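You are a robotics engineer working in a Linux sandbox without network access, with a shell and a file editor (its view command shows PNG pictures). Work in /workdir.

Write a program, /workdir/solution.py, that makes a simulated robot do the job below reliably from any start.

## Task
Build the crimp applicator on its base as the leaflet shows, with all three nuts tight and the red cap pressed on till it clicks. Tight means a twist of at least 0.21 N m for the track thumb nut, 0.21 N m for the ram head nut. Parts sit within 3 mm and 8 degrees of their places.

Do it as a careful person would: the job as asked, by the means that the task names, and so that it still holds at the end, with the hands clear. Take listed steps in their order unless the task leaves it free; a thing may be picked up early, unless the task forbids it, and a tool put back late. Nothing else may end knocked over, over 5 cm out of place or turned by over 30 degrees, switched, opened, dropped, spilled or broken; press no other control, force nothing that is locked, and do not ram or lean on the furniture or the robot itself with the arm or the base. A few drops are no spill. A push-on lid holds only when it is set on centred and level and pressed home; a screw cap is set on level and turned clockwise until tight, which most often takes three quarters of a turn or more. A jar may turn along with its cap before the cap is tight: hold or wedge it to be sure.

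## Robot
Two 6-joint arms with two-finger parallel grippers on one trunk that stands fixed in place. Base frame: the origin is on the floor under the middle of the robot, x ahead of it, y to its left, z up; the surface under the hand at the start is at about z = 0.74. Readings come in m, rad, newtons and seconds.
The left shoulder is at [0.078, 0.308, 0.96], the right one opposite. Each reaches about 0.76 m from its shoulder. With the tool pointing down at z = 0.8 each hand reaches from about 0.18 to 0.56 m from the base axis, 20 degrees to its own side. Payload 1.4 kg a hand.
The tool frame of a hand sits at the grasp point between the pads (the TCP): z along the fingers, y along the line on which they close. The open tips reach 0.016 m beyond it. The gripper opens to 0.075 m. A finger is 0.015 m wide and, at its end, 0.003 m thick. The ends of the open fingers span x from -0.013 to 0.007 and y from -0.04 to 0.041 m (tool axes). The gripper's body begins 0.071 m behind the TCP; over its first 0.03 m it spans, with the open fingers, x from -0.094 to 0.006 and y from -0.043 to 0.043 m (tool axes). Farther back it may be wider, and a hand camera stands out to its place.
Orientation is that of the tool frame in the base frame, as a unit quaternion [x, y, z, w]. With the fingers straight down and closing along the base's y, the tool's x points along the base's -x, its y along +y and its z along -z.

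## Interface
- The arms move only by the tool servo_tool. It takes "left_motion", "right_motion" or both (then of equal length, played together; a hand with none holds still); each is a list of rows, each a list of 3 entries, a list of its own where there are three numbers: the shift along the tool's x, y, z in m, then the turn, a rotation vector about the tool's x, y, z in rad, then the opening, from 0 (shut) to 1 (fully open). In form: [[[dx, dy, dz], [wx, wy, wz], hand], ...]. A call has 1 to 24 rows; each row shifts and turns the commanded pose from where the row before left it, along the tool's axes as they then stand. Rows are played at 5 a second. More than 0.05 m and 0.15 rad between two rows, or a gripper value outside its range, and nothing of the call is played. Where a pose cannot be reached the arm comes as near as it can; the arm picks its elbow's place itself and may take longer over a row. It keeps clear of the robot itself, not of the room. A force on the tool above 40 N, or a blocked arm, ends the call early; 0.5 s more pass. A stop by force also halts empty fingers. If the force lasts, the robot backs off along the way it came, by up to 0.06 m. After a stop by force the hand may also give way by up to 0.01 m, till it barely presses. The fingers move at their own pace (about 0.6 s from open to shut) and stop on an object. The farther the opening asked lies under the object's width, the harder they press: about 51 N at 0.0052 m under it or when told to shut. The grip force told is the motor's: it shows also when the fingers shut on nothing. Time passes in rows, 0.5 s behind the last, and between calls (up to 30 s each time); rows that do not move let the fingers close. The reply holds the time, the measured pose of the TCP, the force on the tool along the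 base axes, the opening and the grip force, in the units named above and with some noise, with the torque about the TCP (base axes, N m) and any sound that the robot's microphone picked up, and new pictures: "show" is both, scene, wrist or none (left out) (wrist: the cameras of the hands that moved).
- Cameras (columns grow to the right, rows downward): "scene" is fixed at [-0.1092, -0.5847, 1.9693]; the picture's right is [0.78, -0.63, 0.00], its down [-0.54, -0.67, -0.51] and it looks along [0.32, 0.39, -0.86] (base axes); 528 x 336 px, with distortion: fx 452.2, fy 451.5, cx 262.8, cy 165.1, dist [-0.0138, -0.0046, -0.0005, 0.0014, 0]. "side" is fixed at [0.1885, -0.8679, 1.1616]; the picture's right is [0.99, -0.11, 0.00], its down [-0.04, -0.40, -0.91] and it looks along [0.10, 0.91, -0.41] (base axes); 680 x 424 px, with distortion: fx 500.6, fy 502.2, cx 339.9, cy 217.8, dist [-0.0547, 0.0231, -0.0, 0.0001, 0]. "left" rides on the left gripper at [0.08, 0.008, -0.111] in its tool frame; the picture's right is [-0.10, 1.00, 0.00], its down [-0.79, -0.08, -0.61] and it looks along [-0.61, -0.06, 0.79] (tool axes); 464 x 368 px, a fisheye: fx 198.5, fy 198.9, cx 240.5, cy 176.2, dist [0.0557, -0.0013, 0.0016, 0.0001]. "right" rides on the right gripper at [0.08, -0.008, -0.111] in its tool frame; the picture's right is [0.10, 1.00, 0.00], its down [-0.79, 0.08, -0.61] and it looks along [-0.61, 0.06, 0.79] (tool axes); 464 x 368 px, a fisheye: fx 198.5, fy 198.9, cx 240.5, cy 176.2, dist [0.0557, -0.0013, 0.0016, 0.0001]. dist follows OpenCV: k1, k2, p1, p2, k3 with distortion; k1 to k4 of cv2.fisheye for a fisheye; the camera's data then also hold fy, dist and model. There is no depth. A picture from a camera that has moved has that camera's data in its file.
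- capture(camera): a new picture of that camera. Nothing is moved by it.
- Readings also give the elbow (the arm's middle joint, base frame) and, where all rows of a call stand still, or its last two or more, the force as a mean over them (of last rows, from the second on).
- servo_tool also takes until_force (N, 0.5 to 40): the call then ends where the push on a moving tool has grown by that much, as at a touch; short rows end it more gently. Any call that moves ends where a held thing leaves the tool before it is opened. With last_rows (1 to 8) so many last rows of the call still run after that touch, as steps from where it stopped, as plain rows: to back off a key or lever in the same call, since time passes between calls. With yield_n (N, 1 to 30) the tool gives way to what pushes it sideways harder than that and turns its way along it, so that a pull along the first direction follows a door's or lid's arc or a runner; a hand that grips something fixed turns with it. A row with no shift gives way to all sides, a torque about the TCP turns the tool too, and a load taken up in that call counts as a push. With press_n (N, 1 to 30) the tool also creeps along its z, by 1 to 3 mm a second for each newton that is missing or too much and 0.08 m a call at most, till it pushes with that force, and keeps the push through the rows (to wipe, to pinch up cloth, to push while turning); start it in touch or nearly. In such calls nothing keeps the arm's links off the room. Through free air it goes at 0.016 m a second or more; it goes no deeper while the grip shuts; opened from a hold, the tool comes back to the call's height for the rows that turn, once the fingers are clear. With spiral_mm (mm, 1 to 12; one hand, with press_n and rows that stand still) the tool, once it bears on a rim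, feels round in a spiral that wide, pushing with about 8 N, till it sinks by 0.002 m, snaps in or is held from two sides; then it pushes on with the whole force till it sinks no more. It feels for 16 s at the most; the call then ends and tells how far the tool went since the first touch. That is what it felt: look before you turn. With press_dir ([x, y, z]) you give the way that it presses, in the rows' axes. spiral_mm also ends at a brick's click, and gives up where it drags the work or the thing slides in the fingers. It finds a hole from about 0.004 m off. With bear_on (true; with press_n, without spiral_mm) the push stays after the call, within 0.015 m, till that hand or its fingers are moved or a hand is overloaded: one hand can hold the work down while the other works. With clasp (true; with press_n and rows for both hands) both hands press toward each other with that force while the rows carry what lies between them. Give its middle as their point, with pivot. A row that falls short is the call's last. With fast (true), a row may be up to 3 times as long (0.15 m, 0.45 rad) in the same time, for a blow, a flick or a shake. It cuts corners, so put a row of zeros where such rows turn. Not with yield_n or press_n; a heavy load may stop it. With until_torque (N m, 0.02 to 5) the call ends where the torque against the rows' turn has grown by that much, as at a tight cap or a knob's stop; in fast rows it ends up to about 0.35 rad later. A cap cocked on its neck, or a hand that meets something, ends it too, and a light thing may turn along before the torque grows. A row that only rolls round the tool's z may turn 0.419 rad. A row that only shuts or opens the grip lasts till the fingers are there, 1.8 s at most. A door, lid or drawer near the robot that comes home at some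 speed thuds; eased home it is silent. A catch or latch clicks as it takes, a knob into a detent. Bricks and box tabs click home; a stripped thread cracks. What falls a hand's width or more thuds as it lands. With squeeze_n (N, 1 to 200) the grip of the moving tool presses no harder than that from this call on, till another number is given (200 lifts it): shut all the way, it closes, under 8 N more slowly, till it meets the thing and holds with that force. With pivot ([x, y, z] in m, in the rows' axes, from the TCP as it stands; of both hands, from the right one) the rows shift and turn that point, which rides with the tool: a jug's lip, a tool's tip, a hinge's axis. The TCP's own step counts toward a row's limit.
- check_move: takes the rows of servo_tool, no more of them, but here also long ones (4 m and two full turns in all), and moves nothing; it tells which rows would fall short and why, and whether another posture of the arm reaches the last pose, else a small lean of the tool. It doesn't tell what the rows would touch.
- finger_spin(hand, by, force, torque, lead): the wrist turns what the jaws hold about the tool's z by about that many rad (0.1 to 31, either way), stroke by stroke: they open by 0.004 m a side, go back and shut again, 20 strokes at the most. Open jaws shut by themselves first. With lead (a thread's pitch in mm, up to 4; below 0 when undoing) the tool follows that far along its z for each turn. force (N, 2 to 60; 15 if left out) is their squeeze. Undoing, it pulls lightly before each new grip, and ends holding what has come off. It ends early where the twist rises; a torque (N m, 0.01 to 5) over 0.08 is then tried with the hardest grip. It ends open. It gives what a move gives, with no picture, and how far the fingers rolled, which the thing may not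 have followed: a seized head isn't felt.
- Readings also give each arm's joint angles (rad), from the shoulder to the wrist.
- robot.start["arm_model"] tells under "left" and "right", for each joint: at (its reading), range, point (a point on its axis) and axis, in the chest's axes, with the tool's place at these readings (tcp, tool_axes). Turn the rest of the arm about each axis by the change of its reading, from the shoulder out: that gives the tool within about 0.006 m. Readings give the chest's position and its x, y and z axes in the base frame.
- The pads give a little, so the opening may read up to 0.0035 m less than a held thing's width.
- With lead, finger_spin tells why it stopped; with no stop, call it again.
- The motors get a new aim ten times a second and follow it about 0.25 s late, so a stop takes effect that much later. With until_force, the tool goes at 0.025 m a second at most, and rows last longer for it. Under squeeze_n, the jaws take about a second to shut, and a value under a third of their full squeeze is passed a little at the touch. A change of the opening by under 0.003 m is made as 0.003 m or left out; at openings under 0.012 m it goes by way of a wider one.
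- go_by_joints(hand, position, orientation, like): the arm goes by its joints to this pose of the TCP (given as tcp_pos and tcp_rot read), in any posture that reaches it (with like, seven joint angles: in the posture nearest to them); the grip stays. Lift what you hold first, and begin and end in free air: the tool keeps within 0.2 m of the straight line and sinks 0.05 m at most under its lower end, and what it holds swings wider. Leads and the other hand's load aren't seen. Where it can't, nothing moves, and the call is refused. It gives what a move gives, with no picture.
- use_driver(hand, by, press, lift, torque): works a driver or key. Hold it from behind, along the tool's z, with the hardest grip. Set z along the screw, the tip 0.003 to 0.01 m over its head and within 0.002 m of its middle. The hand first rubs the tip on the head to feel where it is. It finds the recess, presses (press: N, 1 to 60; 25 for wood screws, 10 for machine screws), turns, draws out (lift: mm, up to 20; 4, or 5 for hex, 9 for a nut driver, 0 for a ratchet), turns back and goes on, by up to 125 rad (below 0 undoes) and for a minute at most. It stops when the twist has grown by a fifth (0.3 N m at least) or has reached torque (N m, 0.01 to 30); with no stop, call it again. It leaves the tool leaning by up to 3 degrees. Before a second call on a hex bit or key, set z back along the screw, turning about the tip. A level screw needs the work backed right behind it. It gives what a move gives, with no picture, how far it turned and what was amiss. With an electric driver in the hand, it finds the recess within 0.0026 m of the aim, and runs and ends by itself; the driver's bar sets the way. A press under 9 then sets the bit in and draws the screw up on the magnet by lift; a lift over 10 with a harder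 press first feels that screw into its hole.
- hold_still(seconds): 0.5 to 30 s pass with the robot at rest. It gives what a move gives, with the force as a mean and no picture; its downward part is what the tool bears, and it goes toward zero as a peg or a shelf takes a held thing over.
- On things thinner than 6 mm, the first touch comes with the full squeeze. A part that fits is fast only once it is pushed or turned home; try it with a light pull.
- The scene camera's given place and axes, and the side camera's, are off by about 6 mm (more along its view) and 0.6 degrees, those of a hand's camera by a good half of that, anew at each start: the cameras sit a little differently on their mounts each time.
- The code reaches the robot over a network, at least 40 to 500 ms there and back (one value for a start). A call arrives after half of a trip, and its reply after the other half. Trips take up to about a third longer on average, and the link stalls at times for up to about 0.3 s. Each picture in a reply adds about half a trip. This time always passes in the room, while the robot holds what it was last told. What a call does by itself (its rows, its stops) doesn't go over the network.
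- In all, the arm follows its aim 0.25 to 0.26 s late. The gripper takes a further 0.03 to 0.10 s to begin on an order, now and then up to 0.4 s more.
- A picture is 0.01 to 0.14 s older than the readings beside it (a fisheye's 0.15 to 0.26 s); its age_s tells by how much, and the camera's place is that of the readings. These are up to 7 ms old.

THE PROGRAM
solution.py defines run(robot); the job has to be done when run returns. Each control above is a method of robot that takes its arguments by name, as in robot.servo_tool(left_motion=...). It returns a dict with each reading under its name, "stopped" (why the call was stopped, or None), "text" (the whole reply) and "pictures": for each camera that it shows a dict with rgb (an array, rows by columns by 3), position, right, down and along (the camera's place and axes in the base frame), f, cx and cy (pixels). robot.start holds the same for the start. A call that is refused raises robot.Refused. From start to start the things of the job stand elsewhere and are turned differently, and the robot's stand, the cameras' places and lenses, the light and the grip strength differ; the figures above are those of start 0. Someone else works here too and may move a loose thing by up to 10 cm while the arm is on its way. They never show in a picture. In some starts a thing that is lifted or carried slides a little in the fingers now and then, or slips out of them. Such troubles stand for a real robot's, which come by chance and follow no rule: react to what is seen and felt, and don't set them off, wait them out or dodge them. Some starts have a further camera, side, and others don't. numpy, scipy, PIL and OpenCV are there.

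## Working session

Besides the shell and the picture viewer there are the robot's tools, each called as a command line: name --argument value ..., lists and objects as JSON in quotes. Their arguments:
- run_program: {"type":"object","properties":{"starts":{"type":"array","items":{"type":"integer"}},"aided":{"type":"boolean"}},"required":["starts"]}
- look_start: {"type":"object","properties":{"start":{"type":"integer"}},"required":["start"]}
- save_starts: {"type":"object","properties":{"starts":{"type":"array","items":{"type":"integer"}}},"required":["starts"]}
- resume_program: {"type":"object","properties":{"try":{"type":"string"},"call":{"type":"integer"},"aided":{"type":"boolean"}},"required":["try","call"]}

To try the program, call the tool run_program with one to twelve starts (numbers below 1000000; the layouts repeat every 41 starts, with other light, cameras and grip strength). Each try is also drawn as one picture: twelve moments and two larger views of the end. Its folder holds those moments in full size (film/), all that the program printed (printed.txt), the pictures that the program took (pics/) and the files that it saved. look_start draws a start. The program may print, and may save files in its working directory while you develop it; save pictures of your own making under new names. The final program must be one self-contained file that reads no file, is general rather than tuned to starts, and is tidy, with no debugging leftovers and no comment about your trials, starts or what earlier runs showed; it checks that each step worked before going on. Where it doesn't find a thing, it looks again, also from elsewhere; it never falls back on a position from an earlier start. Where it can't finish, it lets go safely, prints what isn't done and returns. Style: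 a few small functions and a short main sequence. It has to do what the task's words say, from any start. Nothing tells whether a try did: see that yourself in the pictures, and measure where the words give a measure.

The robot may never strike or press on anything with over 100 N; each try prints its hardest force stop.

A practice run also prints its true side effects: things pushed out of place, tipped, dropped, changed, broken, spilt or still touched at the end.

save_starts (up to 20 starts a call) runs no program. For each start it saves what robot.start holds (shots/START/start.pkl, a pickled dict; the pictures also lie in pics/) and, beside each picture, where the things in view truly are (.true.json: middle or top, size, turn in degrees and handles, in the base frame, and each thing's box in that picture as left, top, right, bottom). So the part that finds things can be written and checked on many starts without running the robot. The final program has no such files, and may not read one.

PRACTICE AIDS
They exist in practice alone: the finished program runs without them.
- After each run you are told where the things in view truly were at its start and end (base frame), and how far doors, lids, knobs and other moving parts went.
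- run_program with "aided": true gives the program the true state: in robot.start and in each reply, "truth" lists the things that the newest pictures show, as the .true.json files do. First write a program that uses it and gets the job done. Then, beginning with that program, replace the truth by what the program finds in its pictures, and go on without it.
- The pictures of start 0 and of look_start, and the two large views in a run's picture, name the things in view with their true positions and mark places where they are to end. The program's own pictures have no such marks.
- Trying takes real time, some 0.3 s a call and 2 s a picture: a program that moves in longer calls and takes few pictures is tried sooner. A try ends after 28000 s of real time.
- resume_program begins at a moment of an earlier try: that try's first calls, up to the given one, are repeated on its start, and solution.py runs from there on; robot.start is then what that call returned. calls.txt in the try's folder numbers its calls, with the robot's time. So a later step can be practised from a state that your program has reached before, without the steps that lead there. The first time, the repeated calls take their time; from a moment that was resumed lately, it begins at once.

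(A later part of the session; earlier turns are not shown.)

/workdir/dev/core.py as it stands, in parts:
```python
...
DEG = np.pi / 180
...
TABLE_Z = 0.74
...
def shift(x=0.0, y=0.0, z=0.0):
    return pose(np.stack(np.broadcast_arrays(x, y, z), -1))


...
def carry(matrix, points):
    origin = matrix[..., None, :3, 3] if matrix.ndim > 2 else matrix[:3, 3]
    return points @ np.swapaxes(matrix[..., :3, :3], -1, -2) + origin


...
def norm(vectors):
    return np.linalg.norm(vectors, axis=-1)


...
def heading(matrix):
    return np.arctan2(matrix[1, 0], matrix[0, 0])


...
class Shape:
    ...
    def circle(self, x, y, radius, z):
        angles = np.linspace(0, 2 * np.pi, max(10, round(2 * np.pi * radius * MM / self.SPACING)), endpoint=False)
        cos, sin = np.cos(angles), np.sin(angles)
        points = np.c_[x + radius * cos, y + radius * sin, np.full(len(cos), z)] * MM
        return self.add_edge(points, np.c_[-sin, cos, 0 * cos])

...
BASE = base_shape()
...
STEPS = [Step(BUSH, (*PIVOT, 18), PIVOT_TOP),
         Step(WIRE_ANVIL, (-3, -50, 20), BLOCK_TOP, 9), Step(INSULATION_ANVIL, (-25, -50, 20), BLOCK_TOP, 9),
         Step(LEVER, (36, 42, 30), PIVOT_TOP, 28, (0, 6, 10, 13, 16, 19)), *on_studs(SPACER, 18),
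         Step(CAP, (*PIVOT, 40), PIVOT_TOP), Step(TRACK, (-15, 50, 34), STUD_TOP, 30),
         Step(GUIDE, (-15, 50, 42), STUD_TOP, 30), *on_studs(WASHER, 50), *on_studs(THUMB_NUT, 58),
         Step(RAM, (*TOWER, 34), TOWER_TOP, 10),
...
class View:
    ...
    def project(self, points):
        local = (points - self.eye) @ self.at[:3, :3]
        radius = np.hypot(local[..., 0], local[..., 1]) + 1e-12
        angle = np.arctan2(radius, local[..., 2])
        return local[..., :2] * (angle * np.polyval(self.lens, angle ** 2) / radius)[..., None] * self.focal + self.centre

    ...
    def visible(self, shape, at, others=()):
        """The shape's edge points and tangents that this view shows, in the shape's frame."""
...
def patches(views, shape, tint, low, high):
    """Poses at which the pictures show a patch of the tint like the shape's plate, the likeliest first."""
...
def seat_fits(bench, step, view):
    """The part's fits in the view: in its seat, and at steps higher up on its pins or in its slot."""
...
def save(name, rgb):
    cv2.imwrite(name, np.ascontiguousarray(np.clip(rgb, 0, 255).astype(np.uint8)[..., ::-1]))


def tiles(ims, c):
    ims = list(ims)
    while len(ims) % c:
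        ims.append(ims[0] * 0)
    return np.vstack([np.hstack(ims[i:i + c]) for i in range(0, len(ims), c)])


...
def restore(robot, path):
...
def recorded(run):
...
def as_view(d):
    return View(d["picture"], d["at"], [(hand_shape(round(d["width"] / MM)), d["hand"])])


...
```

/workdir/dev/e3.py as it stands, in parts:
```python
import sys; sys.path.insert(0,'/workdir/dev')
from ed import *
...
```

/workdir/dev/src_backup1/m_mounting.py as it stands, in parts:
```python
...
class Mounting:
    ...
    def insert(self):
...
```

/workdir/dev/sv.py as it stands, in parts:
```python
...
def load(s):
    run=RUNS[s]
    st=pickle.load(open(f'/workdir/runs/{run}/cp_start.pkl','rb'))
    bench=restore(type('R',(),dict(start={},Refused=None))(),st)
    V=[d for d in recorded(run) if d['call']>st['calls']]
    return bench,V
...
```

View /workdir/runs/039_start17/film.png

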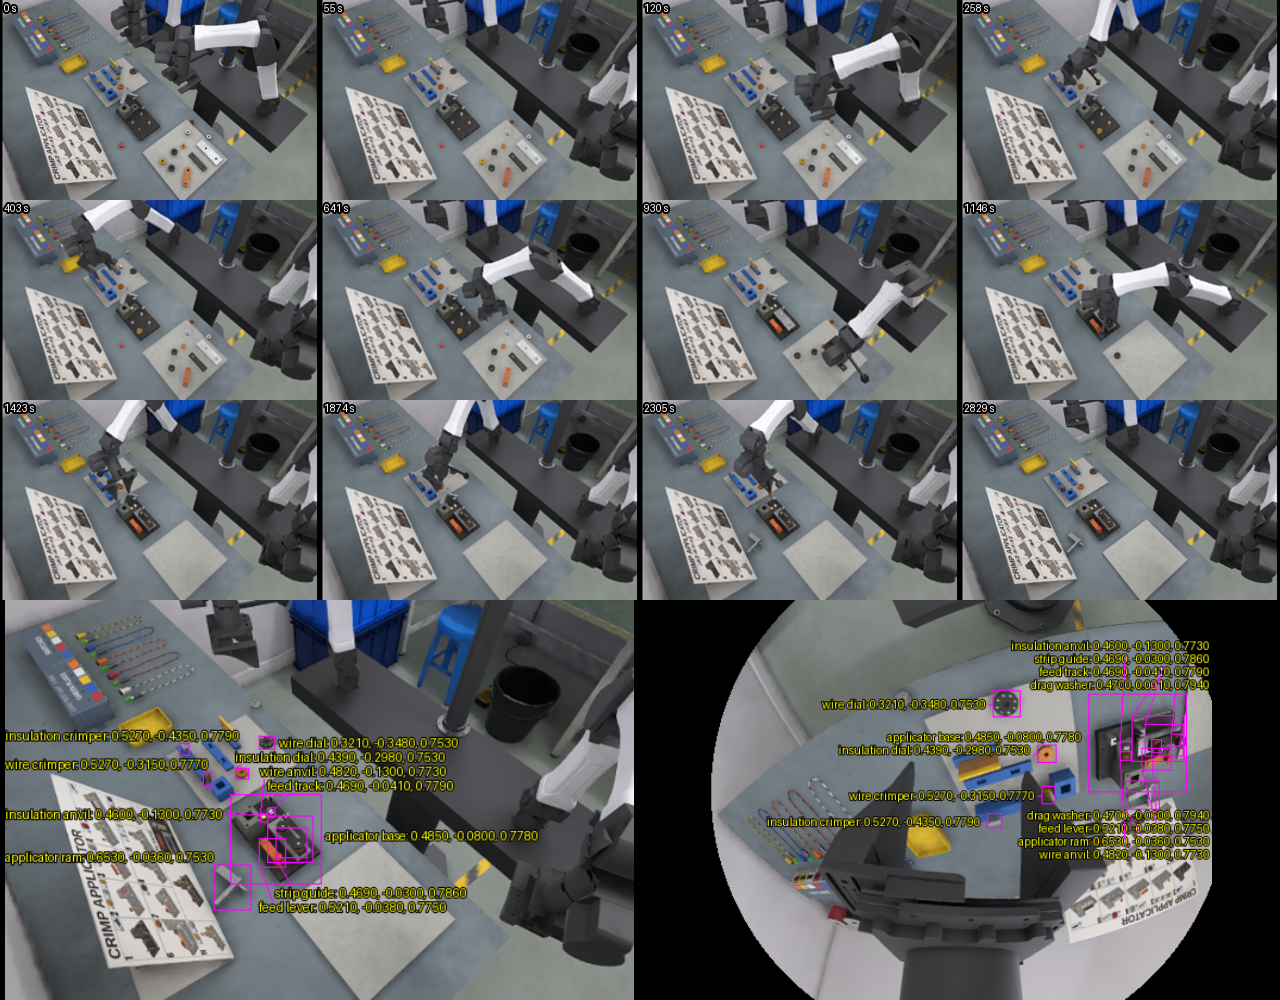

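```bash
cd /workdir && sed -n '/STEP 13 ram attempt 0/,/STEP 14/p' runs/039_start17/log.txt | grep -v "search\|board" | cut -c1-250; ls runs/039_start17/sheet*; grep parts runs/039_start17/log.txt | head -2 | cut -c1-1000
```

```text
 955 STEP 13 ram attempt 0
 962   choices [(0.82, 0.26, 0.47, 'f', 87), (0.74, 0.16, 0.38, 'L', 92), (0.29, 0.08, 0.08, 'L', 93), (0.28, 0.08, 0.07, 'f', 45), (0.27, 0.09, 0.04, 'L', 94)]
 962   examined ram 0.26 like 0.47 490 moved 2.6 False TRUTH d [-5.7  3.8  2.7] tilt 78/87
 963 TROUBLE the ram is not where it was
 963 STEP 13 ram attempt 1
1015 parts ram 0.63 [-6,-135] t60 | wire crimper 0.94 [43,-286] t0 | insulation crimper 0.68 [43,-356] t0 | wire dial 0.80 [-164,-268] t2 | insulation dial 0.99 [-45,-219] t5 | guard 0.89 [-86,-346] t0 | head nut 0.87 [-231,-429] t21
1025   choices [(0.78, 0.27, 0.46, 'f', 78), (0.57, 0.13, 0.27, 'L', 94), (0.46, 0.12, 0.19, 'L', 94), (0.41, 0.11, 0.19, 'f', 93), (0.37, 0.06, 0.14, 'L', 93)]
1025   examined ram 0.27 like 0.46 358 moved 35.0 False TRUTH d [ 24.3 -41.2   8.3] tilt 78/78
1025 plan ram share 0.0 lean 0 6.1 [('right', 5, 2, 45.0, 0, [0.51, -0.13, 0.78], [0.0, 0.0, 1.0])]
1029   hover 0.21 like 0.26 153 [ 1.86  0.73 -0.13  0.49 -0.22 -0.68]
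1029 TROUBLE the ram is not under the hand
1029 STEP 13 ram attempt 2
1074 parts ram 0.65 [-5,-136] t57 | wire crimper 0.93 [43,-286] t0 | insulation crimper 0.70 [43,-356] t0 | wire dial 0.82 [-164,-269] t2 | insulation dial 1.01 [-45,-219] t2 | guard 0.90 [-87,-347] t0 | head nut 0.85 [-231,-429] t21
1083   choices [(0.76, 0.25, 0.43, 'f', 79), (0.54, 0.13, 0.22, 'L', 93), (0.37, 0.08, 0.09, 'L', 45), (0.37, 0.08, 0.17, 'f', 77), (0.33, 0.09, 0.05, 'f', 40)]
1083   examined ram 0.25 like 0.43 404 moved 32.5 False TRUTH d [ 26.2 -39.7   7.3] tilt 78/79
1083 TROUBLE the ram is not where it was
1083 STEP 13 ram attempt 3
1126 parts ram 0.61 [-36,-156] t46 | wire crimper 0.93 [43,-286] t0 | insulation crimper 0.67 [43,-356] t0 | wire dial 0.82 [-164,-269] t2 | insulation dial 1.01 [-45,-219] t4 | guard 0.88 [-87,-347] t0 | head nut 0.89 [-231,-429] t20
1134   choices [(0.69, 0.26, 0.41, 'f', 78), (0.51, 0.18, 0.3, 'f', 88), (0.49, 0.14, 0.25, 'L', 94), (0.49, 0.12, 0.22, 'L', 93), (0.48, 0.14, 0.21, 'L', 94)]
1134   examined ram 0.26 like 0.41 432 moved 29.4 False TRUTH d [ 25.7 -39.5   6.5] tilt 78/79
1134 TROUBLE the ram is not where it was
1134 STEP 13 ram attempt 4
1178 parts ram 0.51 [16,-151] t94 | wire crimper 0.91 [43,-286] t0 | insulation crimper 0.69 [43,-356] t0 | wire dial 0.84 [-164,-269] t2 | insulation dial 1.02 [-45,-219] t2 | guard 1.01 [-87,-346] t0 | head nut 0.85 [-231,-429] t23
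1187   choices [(0.58, 0.15, 0.37, 'f', 85), (0.46, 0.08, 0.23, 'L', 93), (0.42, 0.08, 0.18, 'L', 94), (0.39, 0.12, 0.18, 'f', 88), (0.37, 0.06, 0.17, 'L', 93)]
1187   examined ram 0.15 like 0.37 352 moved 32.4 False TRUTH d [ 25.  -40.1   7.9] tilt 78/85
1187 TROUBLE the ram is not where it was
1187 STEP 13 ram attempt 5
1232 parts ram 0.52 [-13,-105] t89 | wire crimper 0.98 [43,-287] t0 | insulation crimper 0.98 [43,-357] t0 | wire dial 0.84 [-164,-269] t1 | insulation dial 1.00 [-45,-219] t3 | guard 0.81 [-86,-347] t0 | head nut 0.86 [-231,-428] t24
1241   choices [(1.07, 0.38, 0.64, 'f', 79), (0.64, 0.12, 0.3, 'L', 92), (0.51, 0.14, 0.25, 'f', 43), (0.36, 0.13, 0.05, 'f', 54), (0.35, 0.08, 0.09, 'L', 45)]
1241   examined ram 0.38 like 0.64 442 moved 38.6 False TRUTH d [-6.   2.7  0.1] tilt 78/80
1242 plan ram share 0.0 lean 0 15.0 [('right', 6, 2, 60.0, 0, [0.43, 0.24, 0.77], [0.0, 1.0, -0.1]), ('left', 5, 1, -60.0, 0, [0.51, -0.13, 0.78], [0.0, 0.0, 1.0])]
1246   hover 0.36 like 0.61 211 [-1.39  0.63  0.3  -0.34  0.81  0.97]
1247    reach [ 2.12  0.31  0.09 -0.04  0.09  0.19] [-1.4 -0.9  0.6]
1247    reach [ 0.54 -0.44  0.13 -0.01  0.16  0.04] [-0.7 -0.9 -0.1]
1248   shut [ 0.35 -0.92  0.4   0.08  0.18  0.05] width 19.9 of 20.0
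1249   slid? 0.38 0.38 [ 1.08 -0.03  0.15  0.68  0.98 -0.39]
1249   held 0.38 like 0.63 195 [ 0.95  0.02  0.31  0.59  0.93 -0.37]
1250   lifted [-0.88  0.25 36.33  0.03  0.2   0.03] [-0.1  0.  -4.8] w 19.9
1255   slid? 0.32 0.32 [ 0.14 -0.2   0.11  0.01  0.04  0.24]
1255   held 0.32 like 0.62 193 [ 0.14 -0.19  0.08  0.02  0.03  0.22]
1257   set down [-2.54  0.76  1.03 -0.08  0.22  0.05] [-2.2 -3.7 -0.7]
1268   choices [(0.68, 0.16, 0.37, 'L', 93), (0.64, 0.18, 0.39, 'f', 92), (0.63, 0.15, 0.35, 'L', 94), (0.55, 0.16, 0.35, 'f', 94), (0.31, 0.1, 0.09, 'f', 49)]
1268   examined ram 0.16 like 0.37 460 moved 3.0 True TRUTH d [-12.3   2.7   2.5] tilt 86/94
1268 TROUBLE the ram is not where it was
1268 STEP 13 ram attempt 6
1318 parts wire crimper 0.95 [43,-286] t0 | insulation crimper 0.68 [43,-356] t0 | wire dial 0.77 [-164,-269] t2 | insulation dial 1.01 [-45,-219] t3 | guard 0.90 [-87,-346] t0 | head nut 0.87 [-232,-430] t23 | ram 0.50 [-60,268] t86
1330   choices [(0.59, 0.21, 0.31, 'f', 85), (0.55, 0.19, 0.28, 'f', 86), (0.46, 0.11, 0.2, 'L', 93), (0.43, 0.11, 0.17, 'L', 94), (0.34, 0.1, 0.12, 'L', 44)]
1330   examined ram 0.21 like 0.31 452 moved 1.8 False TRUTH d [ 28.6 -33.4  -0.3] tilt 86/86
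1330 TROUBLE the ram is not where it was
1330 STEP 13 ram attempt 7
1377 parts wire crimper 0.92 [43,-286] t0 | insulation crimper 0.68 [43,-356] t0 | wire dial 0.82 [-164,-270] t3 | insulation dial 1.01 [-45,-219] t5 | guard 0.89 [-87,-347] t0 | head nut 0.88 [-231,-429] t23 | ram 0.41 [-74,329] t91
1408 parts ram 0.43 [-92,281] t49
1416   choices [(1.17, 0.49, 0.66, 'f', 85), (1.01, 0.31, 0.5, 'L', 93), (0.79, 0.24, 0.41, 'L', 93), (0.78, 0.29, 0.47, 'f', 85), (0.63, 0.25, 0.31, 'f', 86)]
1416   examined ram 0.49 like 0.66 390 moved 28.4 False TRUTH d [-9.8  2.6 -1.5] tilt 86/86
1416 plan ram share 0.0 lean 0 8.5 [('left', 5, 1, -60.0, 0, [0.51, -0.13, 0.78], [0.0, 0.0, 1.0])]
1420   hover 0.54 like 0.76 211 [ 0.95  2.17  6.57  5.18 -5.11 -0.26]
1422    reach [-2.28 -1.03 -0.74 -0.15 -0.09  0.38] [-1.2  0.4  0.6]
1422    reach [-0.99  1.61 -1.43 -0.35 -0.09  0.01] [-1.4  0.7  1.8]
1422    reach [-0.96  0.58 -0.28 -0.09 -0.01  0.22] [ 0.1 -0.5  0.7]
1423   shut [-0.92 -0.1   0.05 -0.19  0.11  0.13] width 7.0 of 7.5
1424   held 0.57 like 0.77 191 [ 2.17 -0.51 -2.77  0.12  2.5  -0.31]
1426   lifted [ 0.64 -2.93 36.28 -0.6   0.22  0.02] [ 0.8  1.1 -4.5] w 7.0
1431   base 0.58 198 [-0.58 -1.01  1.34 -0.13 -0.04  0.11]
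1431   held 0.53 like 0.75 190 [ 0.4   0.49  0.31 -0.06  0.2   0.48]
1431   TRUE error [ 0.53  1.97 -2.58]
1433   peck aim [ 0.01 -0.04 -0.22] got [-0.24  2.47  0.28] h -5.0 F [0.3 1.2 1.7]
1434   base 0.59 181 [-0.76 -0.51 -0.43 -0.11  0.23  0.03]
1434   held 0.55 like 0.78 170 [-0.12  0.05  0.18  0.1   0.07  0.15]
1434   TRUE error [-0.49  1.15 -1.96]
1434   depth by camera 3.2
1440   lower [ 1.17 -8.03 -1.43] h 34.6 F [-1.5  4.2  8.1]
1444   lower [-0.2  -0.96 -0.16] h 34.8 F [-1.6  1.9  5.3]
1451   lower [-0.53 -0.85 -0.49] h 33.0 F [-3.2  5.5  8.2]
1454   base 0.56 180 [ 0.4  -0.02  0.23 -0.16 -0.12 -0.04]
1455   seat 165 [ 0.04  0.    0.53 -0.97 -0.21 -0.28] [0.16 0.18 0.2  0.13 0.12 0.12 0.1  0.11 0.1  0.09 0.07 0.11 0.09 0.05 0.04 0.04 0.1  0.06]
1458   base 0.55 87 [-0.58  0.61 -0.5  -0.05  0.13  0.25]
1459   seat 155 [-0.04  0.01 -0.49 -0.14  1.03  0.13] [0.11 0.15 0.18 0.23 0.16 0.16 0.16 0.16 0.14 0.12 0.19 0.15 0.24 0.16 0.18 0.17 0.18 0.25]
1460   base 0.52 334 [ 0.33  0.16  0.69 -0.17 -0.4   0.12]
1461   seat 156 [-0.03  0.    0.04  0.01 -0.53  0.4 ] [0.13 0.08 0.07 0.08 0.12 0.14 0.11 0.1  0.11 0.06 0.05 0.07 0.09 0.1  0.08 0.09 0.08 0.07]
1461 CHECKPOINT 13 990
1461 STEP 14 wire crimper attempt 0
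runs/039_start17/sheet0.png
runs/039_start17/sheet1.png
runs/039_start17/sheet2.png
runs/039_start17/sheet3.png
runs/039_start17/sheet4.png
runs/039_start17/sheet5.png
runs/039_start17/sheet6.png
 114 parts pivot bush 1.21 [42,245] t0 | wire anvil 0.81 [-66,-274] t11 | insulation anvil 0.85 [11,-121] t102 | feed lever 1.04 [4,357] t0 | track spacer 1.24 [-198,292] t4 | track spacer 1.08 [-136,216] t3 | red cap 0.95 [138,67] t3 | feed track 0.81 [-145,341] t0 | strip guide 0.93 [-76,341] t0 | drag washer 1.16 [-77,251] t0 | drag washer 1.04 [-197,184] t8 | thumb nut 1.09 [-26,246] t0 | thumb nut 1.04 [30,291] t0 | ram 0.60 [-35,-155] t45 | wire crimper 0.94 [43,-286] t0 | insulation crimper 0.67 [43,-356] t0 | wire dial 0.80 [-164,-269] t3 | insulation dial 0.99 [-45,-219] t3 | guard 0.90 [-87,-347] t0 | head nut 0.84 [-232,-429] t22
 245 parts insulation anvil 0.68 [-120,-335] t11 | feed lever 1.02 [4,358] t0 | track spacer 1.22 [-198,291] t3 | track spacer 1.07 [-136,216] t0 | red cap 0.93 [139,68] t0 | feed track 0.81 [-145,341] t0 | strip guide 0.93 [-76,341] t0 | drag washer 1.15 [-76,251] t0 | drag washer 1.01 [-197,184] t6 | thumb nut 1.09 [-26,246] t0 | thumb nut 1.02 [30,292] t0 | ram 0.65 [-41,-125] t82 | wire crimper 0.94 [43,-286] t0 | insulation crimper 0.76 [43,-356] t0 | wire dial 0.80 [-163,-269] t3 | insulation dial 1.03 [-45,-219] t2 | guard 0.81 [-87,-347] t0 | head nut 0.84 [-232,-428] t21
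```

View /workdir/runs/039_start17/sheet5.png

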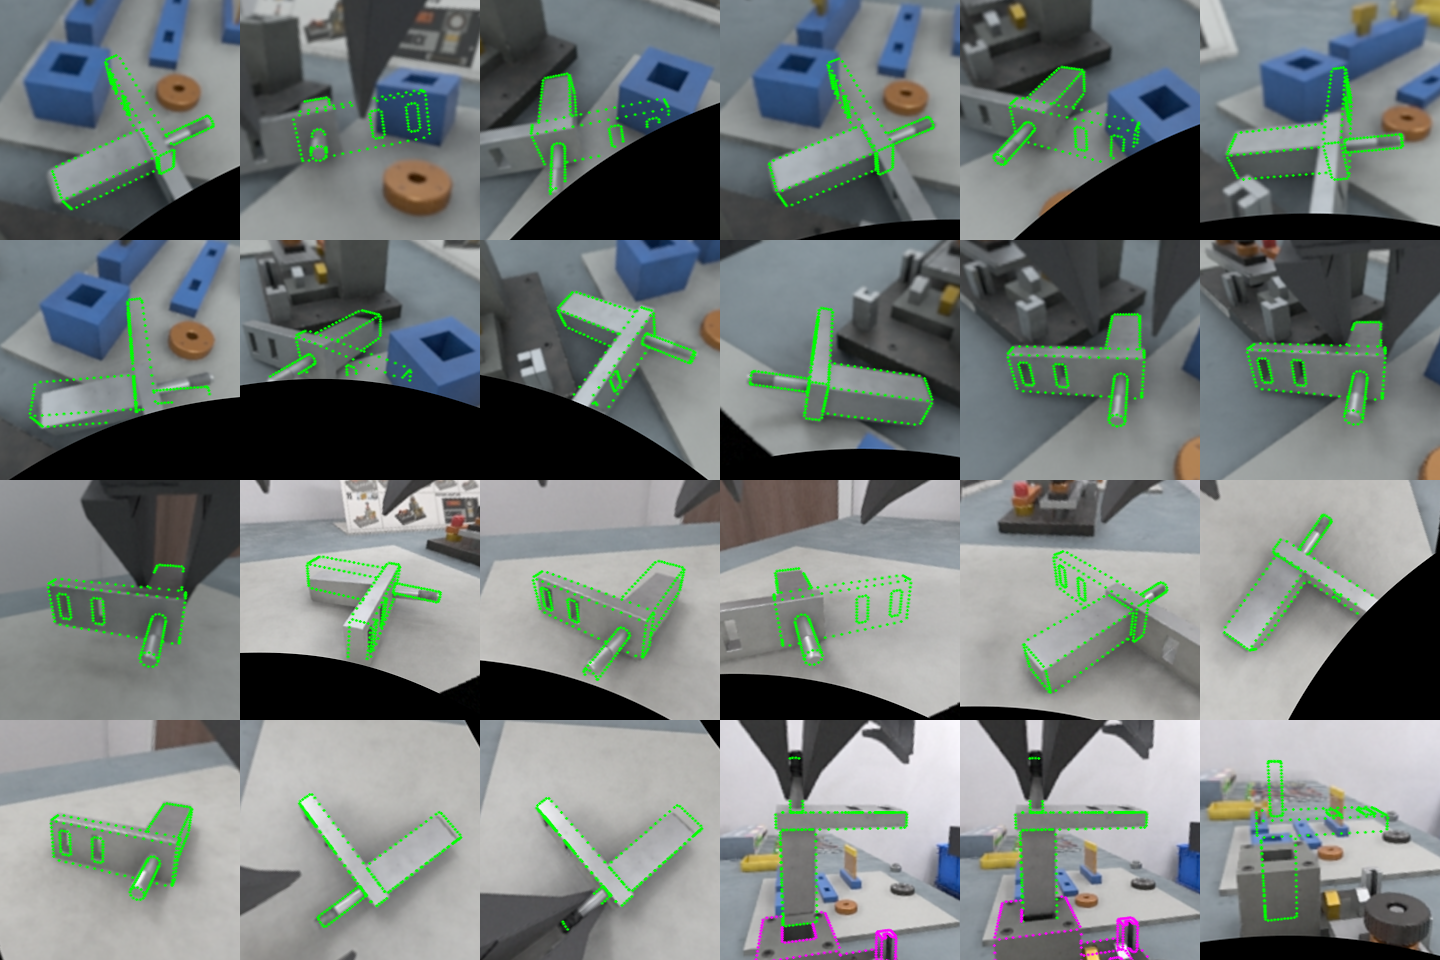

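```bash
cd /workdir && sed -n '/STEP 2 insulation anvil attempt 1/,/STEP 3/p' runs/039_start17/log.txt | grep -v "search\|board\|parts\|  base" | cut -c1-200 | head -48; cat > dev/t34.py <<'E'
import sys; sys.path.insert(0,'/workdir/dev')
from core import *
R=recorded('039_start10')
ims=[d['picture']['rgb'] for d in R[-4:]]+[R[0]['picture']['rgb']]
b=shift(0.585,0.07,TABLE_Z)
out=[]
for d in R[-4:]+R[:2]:
    v=as_view(d); im=d['picture']['rgb'].copy()
    for q in v.project(carry(b,v.visible(BASE,b)[0])): cv2.circle(im,(int(q[0]),int(q[1])),0,(0,255,0),-1)
    for g in patches([v], BASE, (0, 0, -1), (0.22, -0.36), (0.8, 0.4)): print(d['side'],g[:2,3],round(heading(g)/DEG),end=' | ')
    print()
    out.append(im)
save('v/a.png',tiles(out,3))
E
OMP_NUM_THREADS=1 python dev/t34.py
```

```text
 198 STEP 2 insulation anvil attempt 1
 256   choices [(1.05, 0.31, 0.59, 'L', 0), (0.94, 0.31, 0.61, 'f', 2), (0.8, 0.23, 0.37, 'L', 0), (0.64, 0.17, 0.34, 'f', 36), (0.54, 0.17, 0.25, 'f', 114)]
 256   examined insulation anvil 0.31 like 0.59 141 moved 2.4 True TRUTH d [-3.1  1.4 -0.4] tilt 0/0
 257 plan insulation anvil share 0.0 lean 0 4.5 [('right', 0, 1, -37.5, 0, [0.45, -0.13, 0.76], [0.0, 0.0, 1.0])]
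 258   hover 0.31 like 0.53 66 [-0.09 -1.2   0.78  0.02 -0.04 -0.88]
 259    reach [ 2.84 -1.91  0.2   0.17  0.27 -0.46] [-1.7  0.   0.1]
 259    reach [ 0.13 -0.99 -0.95  0.15 -0.02 -0.3 ] [ 0.5 -0.2 -2.3]
 260   shut [-1.5   0.37 -1.51  0.03 -0.19 -0.09] width 7.0 of 8.0
 261   slid? 0.31 0.41 [ 0.78  0.2  -3.02 -0.19  6.32  0.25]
 261   held 0.41 like 0.63 48 [ 0.78  0.2  -3.02 -0.19  6.32  0.25]
 262   lifted [ 0.54 -0.01 36.34 -0.01 -0.18  0.  ] [-0.2 -0.4 -1.8] w 7.0
 267   held 0.57 like 0.66 49 [-0.29  0.09 -0.03 -0.36 -0.32 -0.05]
 267   TRUE error [-0.1  -1.02  0.15]
 269   slid? 0.22 0.33 [-4.91 -0.15 -5.55  0.05  9.59 -0.29]
 269   held 0.33 like 0.24 25 [-4.91 -0.15 -5.55  0.05  9.59 -0.29]
 269   TRUE error [0.68 1.01 7.88]
 272   peck aim [ 0.05 -0.15 -0.05] got [3.47 3.66 0.09] h 7.1 F [-0.7 -0.1  7.1]
 275   slid? 0.33 0.46 [ 7.05 -0.1   2.44 -0.4  -4.1  -0.57]
 275   held 0.46 like 0.46 39 [ 7.05 -0.1   2.44 -0.4  -4.1  -0.57]
 275   TRUE error [ 0.81 -3.88  0.5 ]
 277   peck aim [ 0.05 -0.15 -0.05] got [-0.6  -1.16 -0.29] h -2.3 F [ 0.3 -1.8  7. ]
 278   held 0.53 like 0.63 38 [-0.15 -0.06  0.11 -0.05  0.19 -0.15]
 278   TRUE error [ 0.2  -3.01  0.33]
 278   depth by camera 1.0
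 280   peck aim [-0.08  0.8   0.11] got [-0.64 -0.16 -0.1 ] h -2.3 F [-1.6 -1.9  5.3]
 281   held 0.54 like 0.63 38 [ 0.01  0.01  0.05 -0.04  0.15 -0.11]
 281   TRUE error [ 0.04 -3.16  0.37]
 281   depth by camera 1.0
 283   peck aim [ 0.11  1.   -0.17] got [ 1.83  0.3  -0.29] h 0.2 F [-0.5 -0.4  5.6]
 285   peck aim [ 0.08  1.1  -0.35] got [-0.51  0.63 -0.43] h -2.1 F [-0.5 -1.   5.5]
 286   held 0.56 like 0.63 38 [ 0.12 -0.04 -0.08 -0.03  0.05 -0.14]
 286   TRUE error [ 0.05 -3.23  0.4 ]
 286   depth by camera 1.0
 288   peck aim [0.17 1.54 0.19] got [1.39 1.16 0.03] h -0.0 F [-0.4 -0.9  6.1]
 291   peck aim [ 0.43 -1.78  0.41] got [-0.05 -1.14  0.43] h -2.1 F [-1.6 -0.9  5.3]
 292   held 0.56 like 0.62 38 [ 0.05 -0.02 -0.06  0.    0.09 -0.07]
 292   TRUE error [-0.17 -3.72  0.39]
 292   depth by camera 1.0
 294   peck aim [-0.35  2.11 -0.29] got [-0.52  1.69 -0.37] h -1.8 F [-3.2 -1.5  5. ]
 296   peck aim [ 0.53 -2.2  -0.02] got [-0.63 -1.29 -0.03] h -2.6 F [-1.  -0.4  4.8]
 298   held 0.52 like 0.55 34 [-0.01 -0.01 -0.01 -0.04  0.09 -0.1 ]
 298   TRUE error [ 0.23 -2.96  0.11]
 298   depth by camera 1.2
 301   slid? 0.32 0.33 [ 0.97 -0.14 -1.27 -0.07  0.38 -0.45]
 301   held 0.32 like 0.34 39 [ 0.06 -0.01 -0.07 -0.02  0.05 -0.08]
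 301   TRUE error [ 0.42 -3.43  1.38]
 302   peck aim [0.32 0.54 0.18] got [-0.74 -1.59  0.09] h -2.0 F [-2.1 -2.5  5.5]
 304   held 0.55 like 0.62 38 [-0.14  0.01  0.05  0.04  0.18 -0.06]
right [0.57 0.15] -30 | right [0.58 0.15] -27 | right [0.58 0.14] -24 | right [0.58 0.14] -21 | right [0.58 0.14] -18 | right [0.58 0.13] -15 | 
right [0.65 0.02] -3 | right [0.67 0.02] 30 | right [0.67 0.02] 27 | right [0.65 0.01] 0 | right [0.66 0.02] -21 | right [0.66 0.02] -18 | 
right [0.63 0.15] 30 | right [0.59 0.13] -15 | right [0.59 0.07] -30 | right [0.59 0.13] -18 | right [0.59 0.14] -21 | right [0.59 0.13] -12 | 
right [0.6  0.06] -27 | right [0.6  0.06] -30 | right [0.6  0.06] -24 | right [0.6  0.06] -21 | right [0.6  0.06] -18 | right [0.6  0.06] -15 | 
left [0.57 0.04] 0 | left [0.57 0.04] -3 | left [0.57 0.04] -6 | left [0.56 0.04] -9 | left [0.56 0.04] 3 | left [0.56 0.04] -12 | 
left [0.59 0.08] 0 | left [0.59 0.08] -3 | left [0.58 0.08] -6 | left [0.59 0.08] 3 | left [0.58 0.08] -9 | left [0.59 0.07] 6 | 
```

View /workdir/runs/039_start17/sheet0.png

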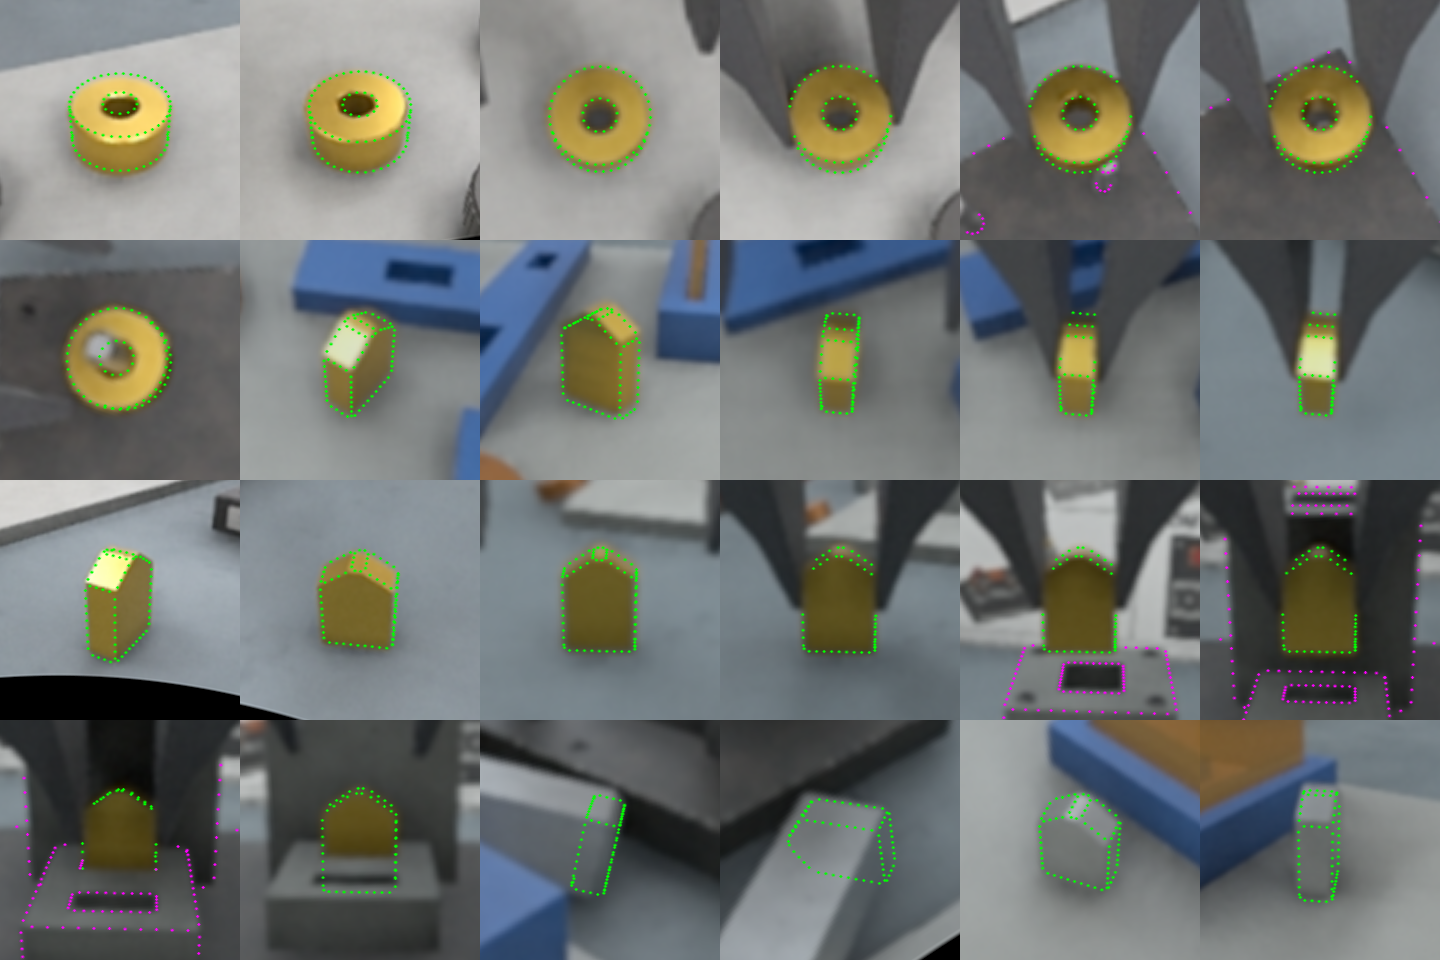

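View /workdir/v/a.png

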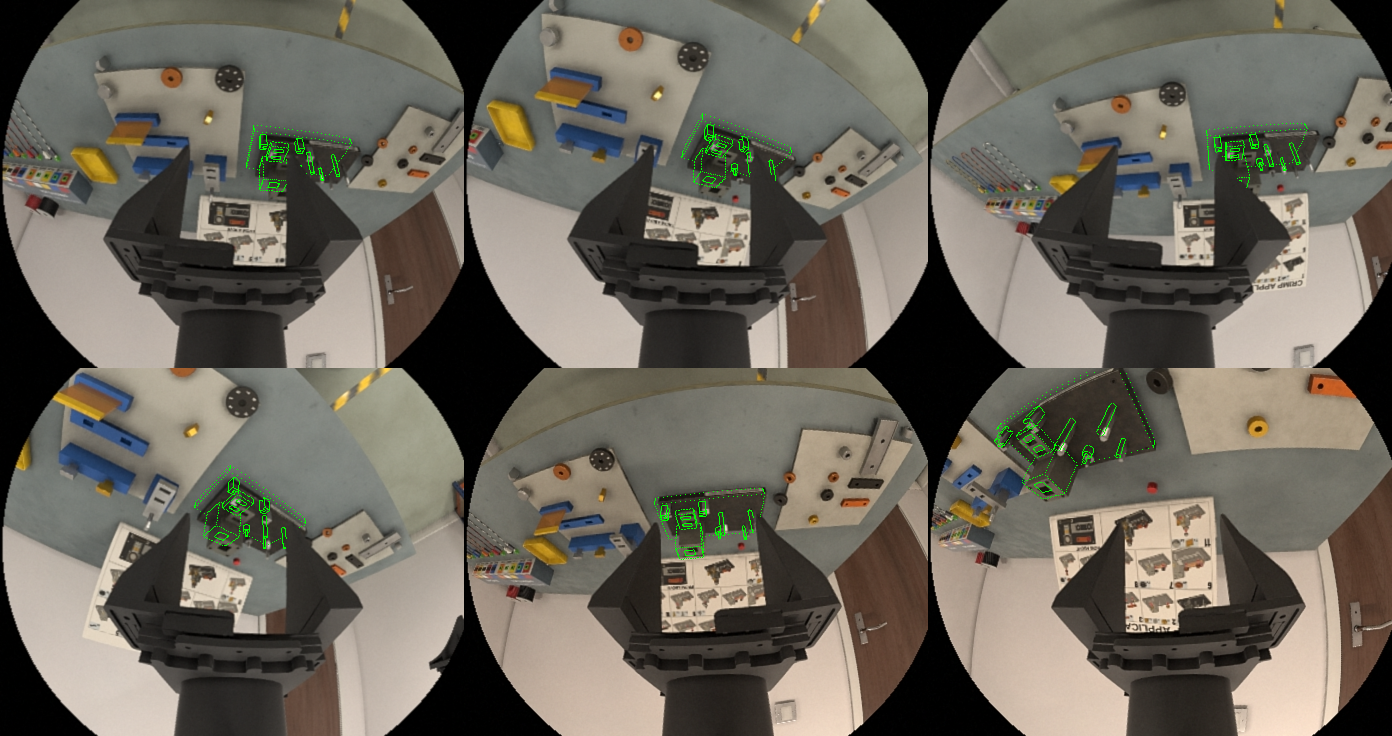

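```bash
cd /workdir && cat > dev/t35.py <<'E'
import sys; sys.path.insert(0,'/workdir/dev')
from core import *
import core
core.note=lambda *a,**k:None
class Rb: 
    start=pickle.load(open('/workdir/shots/37/start.pkl','rb')); Refused=Exception
for run in sys.argv[1:]:
    R=recorded(run)
    for k in range(20):
        try: bench=restore(Rb,f'runs/{run}/cp_{k}.pkl')
        except FileNotFoundError: continue
        c=bench.arms[0].robot.calls
        v=as_view([d for d in R if d['call']<=c][-1])
        try:
            f=seat_fits(bench,STEPS[k],v)
            s='%s %-18s n%3d sup %.2f/%.2f like %.2f/%.2f'%(run[-7:],STEPS[k].kind.name,f[0].count,f[0].support,max(x.support for x in f[1:]),f[0].likeness,max(x.likeness for x in f[1:]))
            bench0=restore(Rb,f'runs/{run}/cp_{k-1}.pkl') if k else None
            if k:
                loads=[d for d in R if bench0.arms[0].robot.calls<d['call']<=c and d['load'] and norm(d['hand'][:2,3]-(bench.base@STEPS[k].seat)[:2,3])<0.05]
                v=as_view(loads[0]); 
                f=seat_fits(bench,STEPS[k],v)
                s+='  | absent n%3d sup %.2f/%.2f like %.2f/%.2f'%(f[0].count,f[0].support,max(x.support for x in f[1:]),f[0].likeness,max(x.likeness for x in f[1:]))
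        except (Trouble,IndexError) as t: s=str(t)
        print(s,flush=True)
E
(OMP_NUM_THREADS=1 python dev/t35.py 038_start4 > /tmp/a.txt & OMP_NUM_THREADS=1 python dev/t35.py 038_start37 039_start17 > /tmp/b.txt; wait); cat /tmp/a.txt /tmp/b.txt
```

```text
_start4 pivot bush         n 79 sup 0.56/0.33 like 0.81/0.79
_start4 wire anvil         n 51 sup 0.40/0.26 like 0.60/0.41  | absent n 52 sup 0.15/0.23 like 0.10/0.14
_start4 insulation anvil   n 41 sup 0.30/0.31 like 0.35/0.30  | absent n 53 sup 0.32/0.33 like 0.28/0.24
_start4 feed lever         n101 sup 0.68/0.45 like 0.84/0.64  | absent n 89 sup 0.12/0.11 like 0.25/0.24
_start4 track spacer       n 68 sup 0.43/0.46 like 0.70/0.70  | absent n 69 sup 0.03/0.15 like 0.17/0.15
_start4 track spacer       n 68 sup 0.49/0.31 like 0.75/0.56  | absent n 67 sup 0.02/0.13 like -0.02/0.11
_start4 red cap            n 55 sup 0.50/0.44 like 0.81/0.80  | absent n 55 sup 0.09/0.16 like 0.27/0.12
_start4 feed track         n 83 sup 0.51/0.35 like 0.80/0.64  | absent n 80 sup 0.03/0.16 like 0.05/0.28
_start4 strip guide        n 75 sup 0.60/0.42 like 0.71/0.75  | absent n 65 sup 0.01/0.08 like -0.04/0.21
_start4 drag washer        n 67 sup 0.51/0.31 like 0.83/0.67  | absent n 68 sup 0.13/0.13 like 0.40/0.24
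_start4 drag washer        n 67 sup 0.46/0.37 like 0.83/0.70  | absent n 67 sup 0.13/0.15 like 0.42/0.26
_start4 thumb nut          n 88 sup 0.53/0.34 like 0.74/0.69  | absent n 84 sup 0.23/0.13 like 0.34/0.31
_start4 thumb nut          n 89 sup 0.25/0.22 like 0.51/0.41  | absent n 68 sup 0.15/0.24 like 0.36/0.58
_start4 ram                n182 sup 0.67/0.40 like 0.82/0.50  | absent n183 sup 0.08/0.20 like 0.00/0.32
_start4 wire crimper       n 81 sup 0.38/0.26 like 0.61/0.40  | absent n 96 sup 0.12/0.27 like -0.05/0.19
_start4 insulation crimper n 96 sup 0.40/0.35 like 0.61/0.47  | absent n 92 sup 0.38/0.43 like 0.48/0.57
_start4 wire dial          n117 sup 0.50/0.44 like 0.68/0.69  | absent n116 sup 0.14/0.14 like -0.01/0.06
_start4 insulation dial    n 92 sup 0.44/0.42 like 0.79/0.78  | absent n 95 sup 0.16/0.21 like -0.05/0.23
_start4 guard              n 91 sup 0.32/0.33 like 0.76/0.68  | absent n115 sup 0.15/0.24 like 0.20/0.42
start37 pivot bush         n 78 sup 0.40/0.32 like 0.74/0.69
start37 wire anvil         n 51 sup 0.39/0.27 like 0.63/0.43  | absent n 52 sup 0.14/0.21 like 0.09/0.15
start37 insulation anvil   n 52 sup 0.54/0.42 like 0.58/0.33  | absent n 53 sup 0.39/0.43 like 0.40/0.46
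start37 feed lever         n110 sup 0.60/0.43 like 0.84/0.66  | absent n 93 sup 0.12/0.15 like 0.14/0.17
start37 track spacer       n 67 sup 0.52/0.49 like 0.74/0.73  | absent n 68 sup 0.04/0.14 like 0.15/0.10
start37 track spacer       n 48 sup 0.70/0.43 like 0.86/0.91  | absent n 38 sup 0.09/0.13 like 0.09/0.25
start37 red cap            n 56 sup 0.47/0.32 like 0.75/0.53  | absent n 56 sup 0.19/0.30 like 0.45/0.40
start37 feed track         n 96 sup 0.60/0.30 like 0.84/0.51  | absent n 95 sup 0.04/0.52 like -0.02/0.87
start37 strip guide        n 76 sup 0.57/0.35 like 0.68/0.71  | absent n 65 sup 0.15/0.33 like 0.21/0.46
start37 drag washer        n 66 sup 0.43/0.35 like 0.80/0.54  | absent n 68 sup 0.15/0.17 like 0.08/0.08
start37 drag washer        n 67 sup 0.47/0.40 like 0.77/0.70  | absent n 66 sup 0.12/0.19 like 0.07/0.15
start37 thumb nut          n 89 sup 0.41/0.22 like 0.53/0.35  | absent n 88 sup 0.18/0.11 like 0.17/0.15
start37 thumb nut          n 88 sup 0.30/0.18 like 0.38/0.26  | absent n 86 sup 0.17/0.16 like 0.09/0.10
start37 ram                n168 sup 0.69/0.32 like 0.80/0.42  | absent n166 sup 0.10/0.18 like 0.05/0.29
start37 wire crimper       n 97 sup 0.61/0.44 like 0.70/0.48  | absent n 91 sup 0.25/0.26 like 0.08/0.24
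start37 insulation crimper n 96 sup 0.50/0.36 like 0.74/0.56  | absent n 83 sup 0.41/0.39 like 0.53/0.51
start37 wire dial          n101 sup 0.48/0.29 like 0.77/0.36  | absent n104 sup 0.10/0.22 like -0.06/0.45
start37 insulation dial    n 83 sup 0.62/0.57 like 0.92/0.92  | absent n 85 sup 0.10/0.13 like 0.02/0.14
start37 guard              n 76 sup 0.66/0.67 like 0.90/0.72  | absent n 81 sup 0.19/0.19 like 0.22/0.26
list index out of range
start17 pivot bush         n 68 sup 0.63/0.45 like 0.89/0.88
start17 wire anvil         n 35 sup 0.34/0.26 like 0.76/0.48  | absent n 52 sup 0.16/0.24 like 0.08/0.16
start17 insulation anvil   n 49 sup 0.49/0.39 like 0.55/0.37  | absent n 43 sup 0.30/0.30 like 0.16/0.31
start17 feed lever         n110 sup 0.66/0.36 like 0.79/0.57  | absent n 93 sup 0.21/0.18 like 0.29/0.23
start17 track spacer       n 68 sup 0.47/0.40 like 0.66/0.61  | absent n 52 sup 0.08/0.21 like 0.18/0.27
start17 track spacer       n 68 sup 0.42/0.39 like 0.72/0.74  | absent n 69 sup 0.02/0.12 like -0.14/-0.03
start17 red cap            n 48 sup 0.54/0.32 like 0.69/0.34  | absent n 52 sup 0.06/0.07 like 0.11/0.01
start17 feed track         n102 sup 0.62/0.31 like 0.89/0.55  | absent n104 sup 0.03/0.43 like 0.01/0.74
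start17 strip guide        n 78 sup 0.52/0.33 like 0.61/0.57  | absent n 74 sup 0.16/0.30 like 0.23/0.37
start17 drag washer        n 68 sup 0.42/0.38 like 0.78/0.70  | absent n 67 sup 0.11/0.21 like 0.08/0.29
start17 drag washer        n 66 sup 0.57/0.45 like 0.87/0.86  | absent n 62 sup 0.20/0.17 like 0.45/0.48
start17 thumb nut          n 89 sup 0.52/0.24 like 0.63/0.28  | absent n 86 sup 0.16/0.27 like 0.12/0.12
start17 thumb nut          n 88 sup 0.39/0.36 like 0.65/0.62  | absent n 74 sup 0.10/0.13 like 0.33/0.33
start17 ram                n156 sup 0.13/0.14 like -0.04/0.18  | absent n177 sup 0.08/0.37 like 0.07/0.54
```

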